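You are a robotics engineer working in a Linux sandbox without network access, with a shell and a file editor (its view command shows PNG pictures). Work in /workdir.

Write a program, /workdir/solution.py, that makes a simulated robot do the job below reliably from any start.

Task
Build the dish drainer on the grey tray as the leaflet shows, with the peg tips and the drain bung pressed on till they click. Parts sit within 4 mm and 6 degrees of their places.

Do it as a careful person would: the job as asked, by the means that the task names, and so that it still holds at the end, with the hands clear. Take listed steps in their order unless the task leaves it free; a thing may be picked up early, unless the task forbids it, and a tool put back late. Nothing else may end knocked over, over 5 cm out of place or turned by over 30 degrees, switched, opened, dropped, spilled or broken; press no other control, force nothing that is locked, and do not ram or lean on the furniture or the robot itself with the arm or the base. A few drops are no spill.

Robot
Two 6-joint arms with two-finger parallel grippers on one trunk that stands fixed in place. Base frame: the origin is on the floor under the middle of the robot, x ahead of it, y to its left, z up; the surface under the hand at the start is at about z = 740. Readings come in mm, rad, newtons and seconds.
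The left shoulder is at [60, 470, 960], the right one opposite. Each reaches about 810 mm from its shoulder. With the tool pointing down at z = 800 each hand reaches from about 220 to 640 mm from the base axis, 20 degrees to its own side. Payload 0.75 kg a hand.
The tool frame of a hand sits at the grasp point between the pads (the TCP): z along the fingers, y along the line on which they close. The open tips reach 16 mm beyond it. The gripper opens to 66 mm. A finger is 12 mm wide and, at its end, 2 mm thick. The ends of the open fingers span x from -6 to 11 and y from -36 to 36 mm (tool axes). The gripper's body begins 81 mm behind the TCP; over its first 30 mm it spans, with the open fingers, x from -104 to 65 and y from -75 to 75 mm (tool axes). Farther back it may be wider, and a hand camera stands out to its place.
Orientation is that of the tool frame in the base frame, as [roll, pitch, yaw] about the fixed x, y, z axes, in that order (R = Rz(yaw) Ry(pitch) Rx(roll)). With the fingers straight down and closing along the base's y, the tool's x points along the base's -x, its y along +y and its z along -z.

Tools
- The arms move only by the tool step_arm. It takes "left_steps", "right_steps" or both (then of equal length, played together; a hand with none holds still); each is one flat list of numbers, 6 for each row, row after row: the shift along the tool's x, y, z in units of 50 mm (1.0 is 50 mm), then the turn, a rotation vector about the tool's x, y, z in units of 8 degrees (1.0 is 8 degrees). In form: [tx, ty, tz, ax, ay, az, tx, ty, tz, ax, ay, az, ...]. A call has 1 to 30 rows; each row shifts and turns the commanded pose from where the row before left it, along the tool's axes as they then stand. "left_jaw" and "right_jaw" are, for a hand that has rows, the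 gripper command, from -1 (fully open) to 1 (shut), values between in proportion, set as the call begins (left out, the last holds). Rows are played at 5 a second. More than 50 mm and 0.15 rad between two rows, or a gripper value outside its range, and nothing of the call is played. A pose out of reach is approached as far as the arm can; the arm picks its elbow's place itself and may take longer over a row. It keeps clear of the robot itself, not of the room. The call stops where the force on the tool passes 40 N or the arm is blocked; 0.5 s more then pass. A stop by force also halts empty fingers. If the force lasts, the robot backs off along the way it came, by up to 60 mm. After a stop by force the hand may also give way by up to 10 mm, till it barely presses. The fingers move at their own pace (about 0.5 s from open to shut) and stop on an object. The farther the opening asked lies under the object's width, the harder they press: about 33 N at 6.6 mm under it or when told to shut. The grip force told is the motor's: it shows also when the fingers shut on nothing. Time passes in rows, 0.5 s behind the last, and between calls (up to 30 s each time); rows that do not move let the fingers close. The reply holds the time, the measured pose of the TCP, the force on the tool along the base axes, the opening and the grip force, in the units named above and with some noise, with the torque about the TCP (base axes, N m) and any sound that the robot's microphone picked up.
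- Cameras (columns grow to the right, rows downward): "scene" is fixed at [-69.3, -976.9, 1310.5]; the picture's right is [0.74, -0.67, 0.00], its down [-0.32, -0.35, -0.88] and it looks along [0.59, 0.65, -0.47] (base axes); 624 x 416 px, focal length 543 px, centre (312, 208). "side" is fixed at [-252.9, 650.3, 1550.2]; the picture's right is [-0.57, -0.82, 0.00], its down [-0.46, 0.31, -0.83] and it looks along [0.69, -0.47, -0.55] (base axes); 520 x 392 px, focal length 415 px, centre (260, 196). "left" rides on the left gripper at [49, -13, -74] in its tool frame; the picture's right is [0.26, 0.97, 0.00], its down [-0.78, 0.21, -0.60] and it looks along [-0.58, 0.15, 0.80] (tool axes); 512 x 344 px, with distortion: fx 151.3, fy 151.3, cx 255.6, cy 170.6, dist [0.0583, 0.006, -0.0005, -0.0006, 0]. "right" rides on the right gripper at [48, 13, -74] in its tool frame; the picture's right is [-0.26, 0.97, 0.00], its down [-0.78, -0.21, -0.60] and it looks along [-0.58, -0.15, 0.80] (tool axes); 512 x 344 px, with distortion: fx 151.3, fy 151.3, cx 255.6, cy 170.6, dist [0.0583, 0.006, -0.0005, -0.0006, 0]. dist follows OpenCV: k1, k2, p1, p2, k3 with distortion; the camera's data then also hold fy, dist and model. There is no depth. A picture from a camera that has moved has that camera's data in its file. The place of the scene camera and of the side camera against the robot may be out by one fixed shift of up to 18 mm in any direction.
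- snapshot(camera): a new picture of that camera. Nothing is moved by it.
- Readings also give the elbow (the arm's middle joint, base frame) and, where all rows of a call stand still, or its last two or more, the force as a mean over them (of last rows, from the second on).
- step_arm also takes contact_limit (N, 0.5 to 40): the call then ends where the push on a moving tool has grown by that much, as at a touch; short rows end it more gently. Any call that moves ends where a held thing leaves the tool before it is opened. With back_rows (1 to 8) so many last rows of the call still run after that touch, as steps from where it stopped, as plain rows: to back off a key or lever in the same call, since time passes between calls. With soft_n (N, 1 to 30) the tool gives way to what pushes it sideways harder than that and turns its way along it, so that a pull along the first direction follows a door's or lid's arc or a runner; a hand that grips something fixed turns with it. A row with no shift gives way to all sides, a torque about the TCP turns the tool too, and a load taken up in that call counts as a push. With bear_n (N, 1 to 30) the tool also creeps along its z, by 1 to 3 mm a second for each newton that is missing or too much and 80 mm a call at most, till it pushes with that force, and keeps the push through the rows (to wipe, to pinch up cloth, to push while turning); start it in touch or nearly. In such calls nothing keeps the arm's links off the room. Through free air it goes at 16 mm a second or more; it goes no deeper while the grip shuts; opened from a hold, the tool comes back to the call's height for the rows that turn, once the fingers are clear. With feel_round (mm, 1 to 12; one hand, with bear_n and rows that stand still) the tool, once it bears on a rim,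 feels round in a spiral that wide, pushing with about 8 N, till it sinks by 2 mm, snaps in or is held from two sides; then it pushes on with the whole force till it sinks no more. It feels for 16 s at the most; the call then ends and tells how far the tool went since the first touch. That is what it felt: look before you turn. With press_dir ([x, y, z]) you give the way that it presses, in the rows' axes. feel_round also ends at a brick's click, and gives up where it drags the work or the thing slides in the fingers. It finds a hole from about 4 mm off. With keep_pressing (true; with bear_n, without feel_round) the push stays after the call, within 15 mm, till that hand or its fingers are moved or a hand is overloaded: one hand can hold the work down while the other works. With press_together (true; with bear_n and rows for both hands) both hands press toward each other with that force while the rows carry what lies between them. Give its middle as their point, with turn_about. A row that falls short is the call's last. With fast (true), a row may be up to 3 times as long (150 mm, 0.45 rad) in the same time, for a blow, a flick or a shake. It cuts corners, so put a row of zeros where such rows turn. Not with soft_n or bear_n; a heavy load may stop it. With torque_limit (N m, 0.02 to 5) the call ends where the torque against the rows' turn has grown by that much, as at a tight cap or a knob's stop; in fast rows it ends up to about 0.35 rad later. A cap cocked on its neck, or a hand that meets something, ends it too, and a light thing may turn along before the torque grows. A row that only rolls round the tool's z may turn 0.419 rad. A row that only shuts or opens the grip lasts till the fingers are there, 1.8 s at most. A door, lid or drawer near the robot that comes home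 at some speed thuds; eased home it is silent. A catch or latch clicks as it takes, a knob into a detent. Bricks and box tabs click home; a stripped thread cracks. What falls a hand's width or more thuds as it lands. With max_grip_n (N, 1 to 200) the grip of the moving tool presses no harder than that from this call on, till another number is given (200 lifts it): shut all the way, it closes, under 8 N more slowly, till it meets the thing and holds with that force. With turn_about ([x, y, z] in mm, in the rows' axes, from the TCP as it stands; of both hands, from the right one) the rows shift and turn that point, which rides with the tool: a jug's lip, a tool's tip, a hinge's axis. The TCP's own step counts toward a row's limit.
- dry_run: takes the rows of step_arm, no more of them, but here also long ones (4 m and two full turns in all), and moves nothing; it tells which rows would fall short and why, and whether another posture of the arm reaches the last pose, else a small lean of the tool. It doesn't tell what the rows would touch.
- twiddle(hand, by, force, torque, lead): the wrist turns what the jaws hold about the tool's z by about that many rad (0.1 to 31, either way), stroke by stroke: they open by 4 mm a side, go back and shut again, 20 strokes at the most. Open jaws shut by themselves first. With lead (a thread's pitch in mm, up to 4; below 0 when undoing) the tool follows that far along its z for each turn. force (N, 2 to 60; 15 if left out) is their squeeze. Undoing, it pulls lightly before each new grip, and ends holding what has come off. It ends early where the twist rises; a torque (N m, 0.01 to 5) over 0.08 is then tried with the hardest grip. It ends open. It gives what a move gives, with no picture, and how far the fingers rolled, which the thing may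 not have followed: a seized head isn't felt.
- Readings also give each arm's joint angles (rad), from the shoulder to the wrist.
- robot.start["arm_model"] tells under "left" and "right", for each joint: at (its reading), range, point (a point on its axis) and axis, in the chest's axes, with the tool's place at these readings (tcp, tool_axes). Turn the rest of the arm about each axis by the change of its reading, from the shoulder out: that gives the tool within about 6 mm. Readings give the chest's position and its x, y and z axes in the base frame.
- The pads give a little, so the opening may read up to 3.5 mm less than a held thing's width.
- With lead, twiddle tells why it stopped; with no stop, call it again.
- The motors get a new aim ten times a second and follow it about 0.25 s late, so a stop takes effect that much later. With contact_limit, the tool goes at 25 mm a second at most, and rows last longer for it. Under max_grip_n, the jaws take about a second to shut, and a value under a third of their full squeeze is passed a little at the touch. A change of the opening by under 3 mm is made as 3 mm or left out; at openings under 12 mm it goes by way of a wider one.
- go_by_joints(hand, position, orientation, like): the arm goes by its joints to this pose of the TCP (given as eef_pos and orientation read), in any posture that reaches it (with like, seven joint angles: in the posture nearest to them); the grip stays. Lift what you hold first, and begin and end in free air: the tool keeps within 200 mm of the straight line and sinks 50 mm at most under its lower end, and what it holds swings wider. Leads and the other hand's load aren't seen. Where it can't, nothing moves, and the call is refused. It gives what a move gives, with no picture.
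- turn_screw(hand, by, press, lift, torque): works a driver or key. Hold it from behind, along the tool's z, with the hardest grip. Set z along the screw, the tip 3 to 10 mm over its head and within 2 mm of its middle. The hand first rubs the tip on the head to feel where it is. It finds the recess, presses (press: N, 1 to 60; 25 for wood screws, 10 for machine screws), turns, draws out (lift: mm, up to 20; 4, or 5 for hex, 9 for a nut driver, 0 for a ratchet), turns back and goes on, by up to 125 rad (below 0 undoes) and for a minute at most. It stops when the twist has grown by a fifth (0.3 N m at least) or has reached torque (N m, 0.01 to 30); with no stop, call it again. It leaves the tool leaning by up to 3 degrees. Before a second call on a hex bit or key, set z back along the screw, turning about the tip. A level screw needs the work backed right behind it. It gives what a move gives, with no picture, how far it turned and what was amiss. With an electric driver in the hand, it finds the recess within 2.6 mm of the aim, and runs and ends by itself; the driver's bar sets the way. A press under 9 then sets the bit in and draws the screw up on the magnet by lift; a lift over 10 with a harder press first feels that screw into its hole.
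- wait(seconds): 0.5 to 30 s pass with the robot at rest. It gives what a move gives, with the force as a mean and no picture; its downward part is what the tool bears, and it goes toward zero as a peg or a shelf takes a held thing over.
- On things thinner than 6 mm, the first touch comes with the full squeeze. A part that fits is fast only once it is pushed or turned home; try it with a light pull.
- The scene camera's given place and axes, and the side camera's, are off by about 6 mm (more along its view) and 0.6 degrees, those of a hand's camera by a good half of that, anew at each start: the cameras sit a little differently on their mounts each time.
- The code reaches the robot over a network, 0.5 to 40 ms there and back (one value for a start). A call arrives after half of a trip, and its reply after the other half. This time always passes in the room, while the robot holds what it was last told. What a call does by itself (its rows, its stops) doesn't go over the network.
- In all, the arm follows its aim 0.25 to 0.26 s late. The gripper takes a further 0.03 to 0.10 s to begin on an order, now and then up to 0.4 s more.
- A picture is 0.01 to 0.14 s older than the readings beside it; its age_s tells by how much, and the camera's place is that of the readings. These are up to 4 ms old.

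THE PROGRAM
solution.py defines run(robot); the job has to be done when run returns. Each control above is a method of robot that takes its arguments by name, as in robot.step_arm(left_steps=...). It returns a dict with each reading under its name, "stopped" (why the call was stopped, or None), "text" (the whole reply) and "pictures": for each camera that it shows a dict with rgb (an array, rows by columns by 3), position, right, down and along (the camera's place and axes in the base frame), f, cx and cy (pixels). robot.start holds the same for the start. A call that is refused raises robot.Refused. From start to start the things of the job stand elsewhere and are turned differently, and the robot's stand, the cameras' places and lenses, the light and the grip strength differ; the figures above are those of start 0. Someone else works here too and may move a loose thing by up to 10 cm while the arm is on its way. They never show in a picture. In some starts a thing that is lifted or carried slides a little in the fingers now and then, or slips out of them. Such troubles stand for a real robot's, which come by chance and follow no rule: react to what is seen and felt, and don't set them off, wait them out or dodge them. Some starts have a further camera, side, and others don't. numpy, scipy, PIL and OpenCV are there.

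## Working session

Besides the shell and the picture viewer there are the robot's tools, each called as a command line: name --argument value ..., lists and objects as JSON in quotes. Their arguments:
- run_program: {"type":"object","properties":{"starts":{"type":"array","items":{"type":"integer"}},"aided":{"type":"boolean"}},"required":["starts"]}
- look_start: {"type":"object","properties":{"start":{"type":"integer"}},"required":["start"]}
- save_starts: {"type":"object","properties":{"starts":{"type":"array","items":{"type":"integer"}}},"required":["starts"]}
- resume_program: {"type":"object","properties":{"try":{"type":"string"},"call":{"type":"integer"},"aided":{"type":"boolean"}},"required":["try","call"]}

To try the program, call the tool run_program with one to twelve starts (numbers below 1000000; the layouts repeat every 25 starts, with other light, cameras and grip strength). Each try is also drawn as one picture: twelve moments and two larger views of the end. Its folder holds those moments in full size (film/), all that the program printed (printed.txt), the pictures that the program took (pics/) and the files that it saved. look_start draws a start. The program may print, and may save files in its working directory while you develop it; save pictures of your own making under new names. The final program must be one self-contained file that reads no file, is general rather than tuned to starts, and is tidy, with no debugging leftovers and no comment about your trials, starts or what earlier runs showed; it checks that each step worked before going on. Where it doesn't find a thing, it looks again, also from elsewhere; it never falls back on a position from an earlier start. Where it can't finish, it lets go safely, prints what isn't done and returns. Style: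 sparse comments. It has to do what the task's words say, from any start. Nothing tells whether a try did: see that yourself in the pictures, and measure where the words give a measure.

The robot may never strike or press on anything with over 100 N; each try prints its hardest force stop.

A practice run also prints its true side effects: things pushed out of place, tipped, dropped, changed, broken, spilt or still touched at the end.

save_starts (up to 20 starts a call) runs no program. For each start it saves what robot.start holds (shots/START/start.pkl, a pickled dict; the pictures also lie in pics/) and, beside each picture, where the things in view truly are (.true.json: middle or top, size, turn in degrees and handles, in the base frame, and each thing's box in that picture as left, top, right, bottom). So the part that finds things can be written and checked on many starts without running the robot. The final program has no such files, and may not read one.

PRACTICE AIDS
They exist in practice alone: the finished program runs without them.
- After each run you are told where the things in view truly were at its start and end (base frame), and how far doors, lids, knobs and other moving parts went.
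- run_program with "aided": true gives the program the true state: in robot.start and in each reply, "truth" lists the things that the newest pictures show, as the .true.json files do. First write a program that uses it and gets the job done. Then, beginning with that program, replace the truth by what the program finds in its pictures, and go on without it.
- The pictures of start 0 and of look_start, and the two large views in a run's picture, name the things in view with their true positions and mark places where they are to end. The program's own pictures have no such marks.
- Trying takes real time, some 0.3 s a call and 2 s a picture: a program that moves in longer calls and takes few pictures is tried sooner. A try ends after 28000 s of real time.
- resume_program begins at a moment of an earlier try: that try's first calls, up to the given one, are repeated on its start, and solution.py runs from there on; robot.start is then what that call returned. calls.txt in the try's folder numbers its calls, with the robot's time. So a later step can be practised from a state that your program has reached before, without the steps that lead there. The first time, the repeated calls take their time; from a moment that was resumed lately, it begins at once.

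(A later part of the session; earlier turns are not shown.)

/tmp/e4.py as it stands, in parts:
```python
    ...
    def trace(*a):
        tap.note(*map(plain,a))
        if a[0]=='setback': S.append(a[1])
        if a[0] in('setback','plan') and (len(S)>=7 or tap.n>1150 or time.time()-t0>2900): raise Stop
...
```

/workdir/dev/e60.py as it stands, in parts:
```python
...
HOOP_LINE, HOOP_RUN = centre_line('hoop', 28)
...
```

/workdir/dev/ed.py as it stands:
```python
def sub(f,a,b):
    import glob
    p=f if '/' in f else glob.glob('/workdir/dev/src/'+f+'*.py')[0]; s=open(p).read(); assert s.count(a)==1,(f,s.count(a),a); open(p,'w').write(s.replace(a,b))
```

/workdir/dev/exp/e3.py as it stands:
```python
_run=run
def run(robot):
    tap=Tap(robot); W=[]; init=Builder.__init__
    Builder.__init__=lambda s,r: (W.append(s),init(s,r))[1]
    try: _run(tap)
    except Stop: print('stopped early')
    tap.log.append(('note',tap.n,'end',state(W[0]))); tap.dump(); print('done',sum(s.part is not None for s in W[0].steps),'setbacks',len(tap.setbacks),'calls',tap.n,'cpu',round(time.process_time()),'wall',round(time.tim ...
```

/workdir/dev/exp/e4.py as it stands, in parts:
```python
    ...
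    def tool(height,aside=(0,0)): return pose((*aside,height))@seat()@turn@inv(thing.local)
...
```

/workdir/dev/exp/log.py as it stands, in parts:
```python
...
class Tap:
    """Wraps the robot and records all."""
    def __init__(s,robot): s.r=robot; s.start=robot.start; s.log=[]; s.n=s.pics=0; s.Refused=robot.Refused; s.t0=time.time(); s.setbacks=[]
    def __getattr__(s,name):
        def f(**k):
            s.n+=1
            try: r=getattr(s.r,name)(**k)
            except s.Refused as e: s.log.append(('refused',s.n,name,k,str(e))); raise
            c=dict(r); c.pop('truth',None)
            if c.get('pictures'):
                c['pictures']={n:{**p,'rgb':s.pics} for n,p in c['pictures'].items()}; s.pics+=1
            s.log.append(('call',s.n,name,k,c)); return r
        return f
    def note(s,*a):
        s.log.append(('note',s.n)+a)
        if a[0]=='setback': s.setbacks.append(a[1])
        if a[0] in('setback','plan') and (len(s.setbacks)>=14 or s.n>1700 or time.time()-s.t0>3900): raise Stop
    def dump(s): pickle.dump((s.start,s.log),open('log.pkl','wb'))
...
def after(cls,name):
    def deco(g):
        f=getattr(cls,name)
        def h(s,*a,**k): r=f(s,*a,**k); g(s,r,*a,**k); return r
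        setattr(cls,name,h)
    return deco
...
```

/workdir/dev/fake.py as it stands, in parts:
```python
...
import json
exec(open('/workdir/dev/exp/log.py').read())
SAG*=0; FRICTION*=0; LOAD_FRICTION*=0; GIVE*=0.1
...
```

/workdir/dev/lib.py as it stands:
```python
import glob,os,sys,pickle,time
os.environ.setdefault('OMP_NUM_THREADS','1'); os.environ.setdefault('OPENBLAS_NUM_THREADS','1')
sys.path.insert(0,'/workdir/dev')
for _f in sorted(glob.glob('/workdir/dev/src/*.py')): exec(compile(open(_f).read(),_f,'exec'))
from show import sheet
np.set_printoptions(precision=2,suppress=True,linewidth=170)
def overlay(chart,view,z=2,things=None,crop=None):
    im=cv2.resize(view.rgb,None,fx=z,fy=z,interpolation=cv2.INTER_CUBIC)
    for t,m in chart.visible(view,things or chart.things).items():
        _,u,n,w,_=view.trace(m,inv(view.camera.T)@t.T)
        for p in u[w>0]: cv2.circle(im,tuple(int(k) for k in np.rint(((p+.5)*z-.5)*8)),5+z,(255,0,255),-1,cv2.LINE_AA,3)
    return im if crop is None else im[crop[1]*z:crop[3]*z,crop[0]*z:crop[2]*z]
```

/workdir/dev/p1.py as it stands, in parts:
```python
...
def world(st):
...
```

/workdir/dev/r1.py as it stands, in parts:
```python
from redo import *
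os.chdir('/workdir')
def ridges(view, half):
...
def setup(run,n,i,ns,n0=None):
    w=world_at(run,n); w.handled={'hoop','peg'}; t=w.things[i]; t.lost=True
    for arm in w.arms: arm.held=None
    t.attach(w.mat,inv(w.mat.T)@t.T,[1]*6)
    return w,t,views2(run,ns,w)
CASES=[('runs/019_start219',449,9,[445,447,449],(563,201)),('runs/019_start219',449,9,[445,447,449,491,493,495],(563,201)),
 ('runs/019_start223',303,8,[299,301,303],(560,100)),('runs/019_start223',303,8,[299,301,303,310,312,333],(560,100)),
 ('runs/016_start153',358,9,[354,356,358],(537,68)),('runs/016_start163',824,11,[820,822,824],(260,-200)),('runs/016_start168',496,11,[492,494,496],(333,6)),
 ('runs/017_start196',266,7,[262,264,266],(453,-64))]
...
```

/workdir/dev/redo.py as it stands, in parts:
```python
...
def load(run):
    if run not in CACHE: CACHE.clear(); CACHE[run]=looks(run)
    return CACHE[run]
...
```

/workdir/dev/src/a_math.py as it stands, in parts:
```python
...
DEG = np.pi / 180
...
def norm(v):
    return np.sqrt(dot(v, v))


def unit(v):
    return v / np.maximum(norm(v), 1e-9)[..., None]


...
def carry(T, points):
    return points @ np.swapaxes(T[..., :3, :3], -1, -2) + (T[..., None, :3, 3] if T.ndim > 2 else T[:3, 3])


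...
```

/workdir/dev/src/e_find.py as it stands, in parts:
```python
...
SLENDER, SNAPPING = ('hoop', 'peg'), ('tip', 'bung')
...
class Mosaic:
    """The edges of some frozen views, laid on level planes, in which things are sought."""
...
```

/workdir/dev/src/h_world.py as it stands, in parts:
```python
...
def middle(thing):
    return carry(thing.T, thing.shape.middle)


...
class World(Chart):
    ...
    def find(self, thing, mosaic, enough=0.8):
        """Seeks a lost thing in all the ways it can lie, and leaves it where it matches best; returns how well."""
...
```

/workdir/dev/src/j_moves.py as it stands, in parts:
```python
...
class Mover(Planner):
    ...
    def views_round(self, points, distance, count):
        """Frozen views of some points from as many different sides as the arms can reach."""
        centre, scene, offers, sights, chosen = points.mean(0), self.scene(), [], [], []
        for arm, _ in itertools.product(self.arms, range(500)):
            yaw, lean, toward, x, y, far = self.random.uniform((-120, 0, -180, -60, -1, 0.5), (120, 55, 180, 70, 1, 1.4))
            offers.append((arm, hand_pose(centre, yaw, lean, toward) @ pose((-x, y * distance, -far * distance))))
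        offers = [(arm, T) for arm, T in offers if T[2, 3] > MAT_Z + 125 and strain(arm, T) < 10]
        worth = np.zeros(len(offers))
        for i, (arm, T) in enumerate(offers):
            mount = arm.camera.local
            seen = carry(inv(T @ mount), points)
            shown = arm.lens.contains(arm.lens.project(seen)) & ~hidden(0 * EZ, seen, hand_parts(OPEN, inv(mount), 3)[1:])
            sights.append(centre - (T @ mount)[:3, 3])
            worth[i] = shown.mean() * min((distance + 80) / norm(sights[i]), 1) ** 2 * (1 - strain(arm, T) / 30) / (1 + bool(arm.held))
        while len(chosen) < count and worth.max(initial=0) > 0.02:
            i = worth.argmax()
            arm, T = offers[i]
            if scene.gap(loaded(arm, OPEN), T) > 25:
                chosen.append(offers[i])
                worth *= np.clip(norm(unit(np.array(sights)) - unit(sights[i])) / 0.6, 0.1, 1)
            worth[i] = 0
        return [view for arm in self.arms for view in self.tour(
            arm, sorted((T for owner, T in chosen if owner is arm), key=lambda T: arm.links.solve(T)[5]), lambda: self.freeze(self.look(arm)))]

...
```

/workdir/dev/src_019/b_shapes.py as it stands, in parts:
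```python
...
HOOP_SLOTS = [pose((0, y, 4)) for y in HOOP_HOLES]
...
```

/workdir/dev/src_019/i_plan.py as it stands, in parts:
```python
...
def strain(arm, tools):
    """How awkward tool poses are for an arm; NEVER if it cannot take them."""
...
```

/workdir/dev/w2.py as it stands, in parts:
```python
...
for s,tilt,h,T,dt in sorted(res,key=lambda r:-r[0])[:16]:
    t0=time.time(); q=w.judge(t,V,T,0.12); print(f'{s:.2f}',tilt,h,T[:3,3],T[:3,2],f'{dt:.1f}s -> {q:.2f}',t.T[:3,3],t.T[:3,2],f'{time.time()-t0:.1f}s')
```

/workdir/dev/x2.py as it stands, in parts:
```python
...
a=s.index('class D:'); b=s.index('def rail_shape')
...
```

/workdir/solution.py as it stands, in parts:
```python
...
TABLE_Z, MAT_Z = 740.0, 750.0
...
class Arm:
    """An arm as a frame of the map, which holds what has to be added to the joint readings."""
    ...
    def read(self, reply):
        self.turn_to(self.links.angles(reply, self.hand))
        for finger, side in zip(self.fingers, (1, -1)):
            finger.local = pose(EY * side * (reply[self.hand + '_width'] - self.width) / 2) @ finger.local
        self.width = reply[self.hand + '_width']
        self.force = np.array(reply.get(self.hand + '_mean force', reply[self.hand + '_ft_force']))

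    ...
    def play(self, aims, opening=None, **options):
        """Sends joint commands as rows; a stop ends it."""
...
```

```bash
cd /workdir; cat > dev/r3.py <<'EOF'
from redo import *
from r1 import views2, setup, CASES
os.chdir('/workdir')
for run,n,i,ns,p in CASES[int(sys.argv[1])::2]:
    w,t,V=setup(run,n,i,ns); t0=time.time()
    w.sockets=[('hoop',w.holder,T) for T in HOOP_SLOTS]
    q=w.find(t,Mosaic(V,np.subtract(p,190),np.add(p,190))); t1=time.time()
    print(run,len(V),f'{t1-t0:.0f}s {q:.2f}',middle(t).round(),t.T[:3,2],t.T[:3,0]); t.lost=True
    def tour(arm,poses,look):
        for T in poses:
            d=(T@arm.camera.local)[:3,3]-c; print('    ',arm.hand,T[:3,3].round(),f'far {norm(d):.0f} bearing {np.arctan2(d[1],d[0])/DEG:.0f} up {np.arcsin(unit(d)[2])/DEG:.0f} strain {strain(arm,T):.1f}')
        return []
    w.tour=tour
    if len(V)==3:
        c=np.r_[p,805]; t0=time.time(); w.views_round(c+np.mgrid[-2:3, -2:3, -1:1].reshape(3, -1).T * 45,170,7); print(f'  {time.time()-t0:.1f}s')
        c=middle(t); w.views_round(carry(t.T,HOOP_LINE),110,5)
EOF
python dev/r3.py 0 > /tmp/a0 2>&1 & python dev/r3.py 1 > /tmp/a1 2>&1; wait; cat /tmp/a0 /tmp/a1
```

```text
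runs/019_start219 3 13s 0.80 [638. 246. 792.] [ 0.26 -0.83 -0.5 ] [ 0.38  0.56 -0.74]
     left [521. 119. 927.] far 239 bearing -100 up 52 strain 3.2
     left [619. 225. 897.] far 198 bearing 12 up 68 strain 0.4
     left [440. 126. 931.] far 262 bearing -137 up 29 strain 2.0
     left [583. 344. 883.] far 231 bearing 72 up 46 strain 1.0
     left [491. 172. 913.] far 219 bearing -173 up 47 strain 0.0
     left [507. 274. 924.] far 234 bearing 124 up 40 strain 0.1
     left [518. 199. 904.] far 188 bearing 130 up 72 strain 1.5
  0.8s
     left [644. 211. 888.] far 190 bearing -91 up 57 strain 2.1
     left [612. 226. 893.] far 198 bearing -119 up 77 strain 1.8
     left [628. 212. 906.] far 182 bearing -147 up 52 strain 0.3
     left [569. 265. 920.] far 213 bearing 174 up 40 strain 0.2
     left [618. 277. 892.] far 196 bearing 112 up 61 strain 2.0
runs/019_start223 3 26s 0.80 [667.  36. 770.] [0.01 0.98 0.18] [ 0.98  0.03 -0.21]
     left [577. 154. 949.] far 238 bearing 62 up 73 strain 1.0
     left [530. 115. 949.] far 230 bearing -176 up 75 strain 0.2
     left [666. 222. 895.] far 247 bearing 56 up 44 strain 2.2
     left [523. 172. 911.] far 215 bearing 126 up 45 strain 0.1
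     left [409.  36. 884.] far 245 bearing -169 up 38 strain 0.3
     right [453.   6. 877.] far 242 bearing -131 up 19 strain 6.2
     right [540. -33. 901.] far 255 bearing -96 up 33 strain 0.7
  0.9s
     left [577.  55. 896.] far 223 bearing -173 up 43 strain 1.4
     left [603.  85. 895.] far 230 bearing 153 up 65 strain 3.2
     left [591.  91. 904.] far 239 bearing 158 up 47 strain 2.9
     left [631. 121. 913.] far 231 bearing 134 up 46 strain 0.4
     right [593. -40. 895.] far 232 bearing -162 up 52 strain 0.9
runs/016_start153 3 19s 0.35 [608. -78. 837.] [-0.42 -0.9   0.14] [ 0.77 -0.43 -0.47]
     left [531.  96. 916.] far 200 bearing 31 up 83 strain 1.5
     left [419.  50. 931.] far 252 bearing 172 up 41 strain 0.0
     left [532. 137. 946.] far 241 bearing 101 up 53 strain 0.9
     right [522. -85. 894.] far 265 bearing -103 up 24 strain 0.2
     right [390.  -3. 911.] far 284 bearing -151 up 28 strain 0.1
     right [509. -25. 939.] far 245 bearing -129 up 61 strain 0.1
     right [542. -47. 918.] far 245 bearing -75 up 53 strain 3.1
  1.1s
     right [ 657. -162.  881.] far 169 bearing -93 up 24 strain 2.1
     right [556. -89. 924.] far 180 bearing -153 up 39 strain 0.2
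     right [ 589. -172.  912.] far 203 bearing -108 up 54 strain 0.1
     right [539. -91. 940.] far 187 bearing 169 up 34 strain 2.0
     right [559. -66. 918.] far 184 bearing 142 up 63 strain 1.3
runs/016_start168 3 16s 0.80 [378.  39. 758.] [0.72 0.69 0.02] [ 0.69 -0.72  0.  ]
     left [390.  33. 933.] far 223 bearing 20 up 75 strain 0.2
     left [319.  66. 901.] far 199 bearing 120 up 59 strain 0.5
     left [400.  28. 885.] far 171 bearing 53 up 41 strain 0.1
     right [315. -94. 898.] far 215 bearing -89 up 32 strain 0.2
     right [308. -61. 935.] far 231 bearing -129 up 62 strain 0.0
     right [396. -71. 907.] far 216 bearing -37 up 58 strain 0.2
     right [238.  32. 893.] far 213 bearing 175 up 34 strain 0.2
  1.5s
     left [322. 135. 876.] far 233 bearing 138 up 38 strain 0.2
     left [317.  38. 878.] far 200 bearing 130 up 68 strain 0.0
     left [405. 115. 907.] far 242 bearing 63 up 48 strain 0.3
     right [337.  29. 881.] far 186 bearing -138 up 50 strain 4.5
     right [395. -17. 876.] far 204 bearing -57 up 80 strain 1.1
runs/019_start219 6 17s 0.80 [637. 241. 793.] [ 0.1  -0.98 -0.19] [-0.46 -0.21  0.86]
runs/019_start223 6 24s 0.80 [668.  36. 768.] [0.07 0.99 0.16] [-0.97  0.04  0.22]
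runs/016_start163 3 19s 0.77 [ 276. -238.  799.] [-0.03  0.97 -0.25] [ 0.03 -0.25 -0.97]
     left [276. -72. 891.] far 238 bearing 80 up 23 strain 0.3
     right [ 237. -267.  932.] far 227 bearing -106 up 53 strain 0.4
     right [ 225. -108.  907.] far 216 bearing 128 up 54 strain 0.1
     right [ 165. -211.  914.] far 228 bearing -165 up 51 strain 0.0
     right [ 335. -315.  897.] far 230 bearing -68 up 47 strain 1.1
     right [ 447. -232.  941.] far 299 bearing 3 up 42 strain 0.2
     right [ 299. -196.  946.] far 227 bearing 36 up 73 strain 0.3
  1.6s
     left [ 261. -157.  891.] far 204 bearing 99 up 33 strain 0.4
     right [ 282. -247.  878.] far 157 bearing -111 up 71 strain 0.0
     right [ 295. -200.  919.] far 193 bearing 122 up 69 strain 0.0
     right [ 315. -313.  882.] far 194 bearing -44 up 51 strain 0.2
     right [ 347. -229.  896.] far 185 bearing 42 up 52 strain 0.3
runs/017_start196 3 14s 0.73 [ 461. -117.  782.] [-0.18 -0.98  0.  ] [ 0.98 -0.18  0.07]
     left [387.   6. 952.] far 255 bearing 141 up 71 strain 0.3
     left [321. -32. 891.] far 245 bearing 150 up 34 strain 0.0
     left [430.  23. 903.] far 227 bearing 103 up 40 strain 0.1
     right [ 411. -148.  896.] far 207 bearing -102 up 33 strain 0.3
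     right [ 418. -121.  925.] far 221 bearing -135 up 55 strain 0.0
     right [523. -94. 946.] far 234 bearing -32 up 76 strain 0.7
     right [ 523. -200.  907.] far 255 bearing -51 up 45 strain 0.5
  1.3s
     left [ 409. -106.  884.] far 194 bearing 179 up 41 strain 1.8
     right [ 495. -141.  881.] far 182 bearing -62 up 53 strain 1.6
     right [ 370. -184.  880.] far 231 bearing -130 up 42 strain 0.2
     right [417. -85. 883.] far 188 bearing -172 up 71 strain 0.1
     right [460. -80. 880.] far 189 bearing 98 up 58 strain 2.1
```

```bash
cd /workdir; python - <<'EOF'
import sys; sys.path.insert(0,'dev')
from ed import *
sub('j_','T[2, 3] > MAT_Z + 125','T[2, 3] > MAT_Z + 138')
s=open('dev/exp/log.py').read()
s=s.replace("c=dict(r); c.pop('truth',None)","c=dict(r); c['truth']=[t for t in c.get('truth') or [] if 'hoop' in t['name'] or 'peg' in t['name']]")
s=s.replace("(len(s.setbacks)>=14 or s.n>1700 or time.time()-s.t0>3900)","(len(s.setbacks)>=s.most or s.n>1700 or time.time()-s.t0>s.wall)")
s=s.replace('''    """Wraps the robot and records all."""''','''    """Wraps the robot and records all."""\n    most,wall=14,3900''')
open('dev/exp/log.py','w').write(s)
open('dev/exp/e4.py','w').write('''Tap.most,Tap.wall=24,2150
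DROP={}; RNG=np.random.default_rng(int(time.time()*1000)%100000)
_follow=Arm.follow
def follow(a,path,*x,**k):
    t=a.held
    if t is not None and t.kind in SLENDER and sys._getframe(1).f_code.co_name in('travel','glide'):
        if t not in DROP: DROP[t]=RNG.uniform(40,130) if RNG.random()<.4 else RNG.uniform(130,700)
        P=np.vstack([a.T[:3,3],a.links.tool(np.array(path))[:,:3,3]]); d=np.cumsum(norm(np.diff(P,axis=0)))
        if d[-1]>DROP[t]:
            i=int(np.searchsorted(d,DROP[t])); DROP[t]=1e9
            _follow(a,path[:i+1],rest=0); a.play(a.aim[None],20); r=a.play(a.aim[None],0); a.world.trace('drop',t.kind,a.world.things.index(t),middle(t)); return r
        DROP[t]-=d[-1]
    return _follow(a,path,*x,**k)
Arm.follow=follow
@after(Wires,'seek')
def _(s,r,*a): TAP[0].note('wires',r[1],r[0],len(s.views))
TAP=[]; _init=Tap.__init__
Tap.__init__=lambda s,r:(TAP.append(s),_init(s,r))[1]
@after(Planner,'plan')
def _(s,r,t,*a):
    if t.kind=='tip': raise Stop
''')
EOF
python dev/build.py dev/exp/log.py dev/exp/e4.py dev/exp/e3.py; python -c "
import solution"; python -c "
import pickle
d=pickle.load(open('shots/0/start.pkl','rb')); print(d.keys())"; grep -l truth runs/*/calls.txt | head -3; grep -n "truth" dev/exp/*.py | head; cp -r dev/src dev/src_020
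```

```text
dict_keys(['stopped', 'text', 'time', 'left_eef_pos', 'left_orientation', 'left_ft_force', 'left_wrist_torque', 'left_width', 'left_finger_force', 'left_joint angles', 'left_elbow', 'right_eef_pos', 'right_orientation', 'right_ft_force', 'right_wrist_torque', 'right_width', 'right_finger_force', 'right_joint angles', 'right_elbow', 'chest position', 'chest axes', 'pictures', 'arm_model'])
dev/exp/log.py:13:            c=dict(r); c['truth']=[t for t in c.get('truth') or [] if 'hoop' in t['name'] or 'peg' in t['name']]
dev/exp/survey1.py:13:            r=go(arm,hand_pose(*a)); s_=robot.snapshot(camera=arm.hand); log.append(('pic',arm.hand,s_['pictures'][arm.hand],r,s_.get('truth')))
```

```bash
cd /workdir; python -c "
import pickle
s,L=pickle.load(open('runs/006_start0/log.pkl','rb')); t=[l for l in L if l[0]=='pic'][3][4]; print(type(t)); print(t[:2] if isinstance(t,list) else t)"; cat dev/ov.py | head -30
```

```text
<class 'list'>
[{'name': 'drainer tray', 'centre': [470.0, -260.0, 761.0], 'size': [320.0, 220.0, 22.0], 'yaw': -90.0, 'tilt': 0, 'foot_top_z': [750.0, 772.0]}, {'name': 'hoop rail', 'centre': [470.0, -465.0, 761.0], 'size': [230.0, 22.0, 22.0], 'yaw': 0.0, 'tilt': 0, 'foot_top_z': [750.0, 772.0]}]
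import sys; sys.path.insert(0,'/workdir/dev')
from lib import *
def loadlog(run):
    s,log=pickle.load(open(run+'/log.pkl','rb')); F=[f for f in sorted(glob.glob(run+'/pics/*.png'),key=lambda f:int(os.path.basename(f).split('_')[0])) if '/000_' not in f]
    for l in log:
        for p in (l[4].get('pictures') or {}).values() if l[0]=='call' else ():
            if isinstance(p['rgb'],int): p['rgb']=F[p['rgb']]
    return s,log
def looks(run):
    s,log=loadlog(run); pic=None; out={}
    for l in log:
        if l[0]=='call' and l[4].get('pictures'): pic=list(l[4]['pictures'].values())[0]
        if l[0]=='note' and l[2]=='look': out[l[1]]=(pic,l[3],l[4],l[5])
    return s,log,out
def decode(pic): return {**pic,'rgb':cv2.imread(pic['rgb'])[...,::-1].copy() if isinstance(pic['rgb'],str) else cv2.imdecode(pic['rgb'],1)}
def draw(pic,hand,st,z=2,crop=(80,0,440,220),dots=True):
    c=Chart(); v=View(decode(pic),SimpleNamespace(T=st['arms'][hand]['camera']))
    for k,T,m,sh in st['things']:
        t=Thing(c,k,None,T,[1]*6); t.margin=1.5 if 'finger' in k else -.3
    im=cv2.resize(v.rgb,None,fx=z,fy=z,interpolation=cv2.INTER_CUBIC)
    if dots:
      for t,m in c.visible(v,c.things).items():
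        _,u,n,w,_=v.trace(m,inv(v.camera.T)@t.T)
        for p in u[w>0]: cv2.circle(im,tuple(int(k) for k in np.rint(((p+.5)*z-.5)*8)),4+z,(255,0,255),-1,cv2.LINE_AA,3)
    return im[crop[1]*z:crop[3]*z,crop[0]*z:crop[2]*z]
if __name__=='__main__':
    s,log,L=looks(sys.argv[1]); ns=[max(k for k in L if k<=int(a.rstrip('r'))) for a in sys.argv[2:]]
    sheet([draw(*L[n][:3],dots=not a.endswith('r')) for n,a in zip(ns,sys.argv[2:])],2 if len(ns)<7 else 3,'dev/v/a.png',labels=ns)
```

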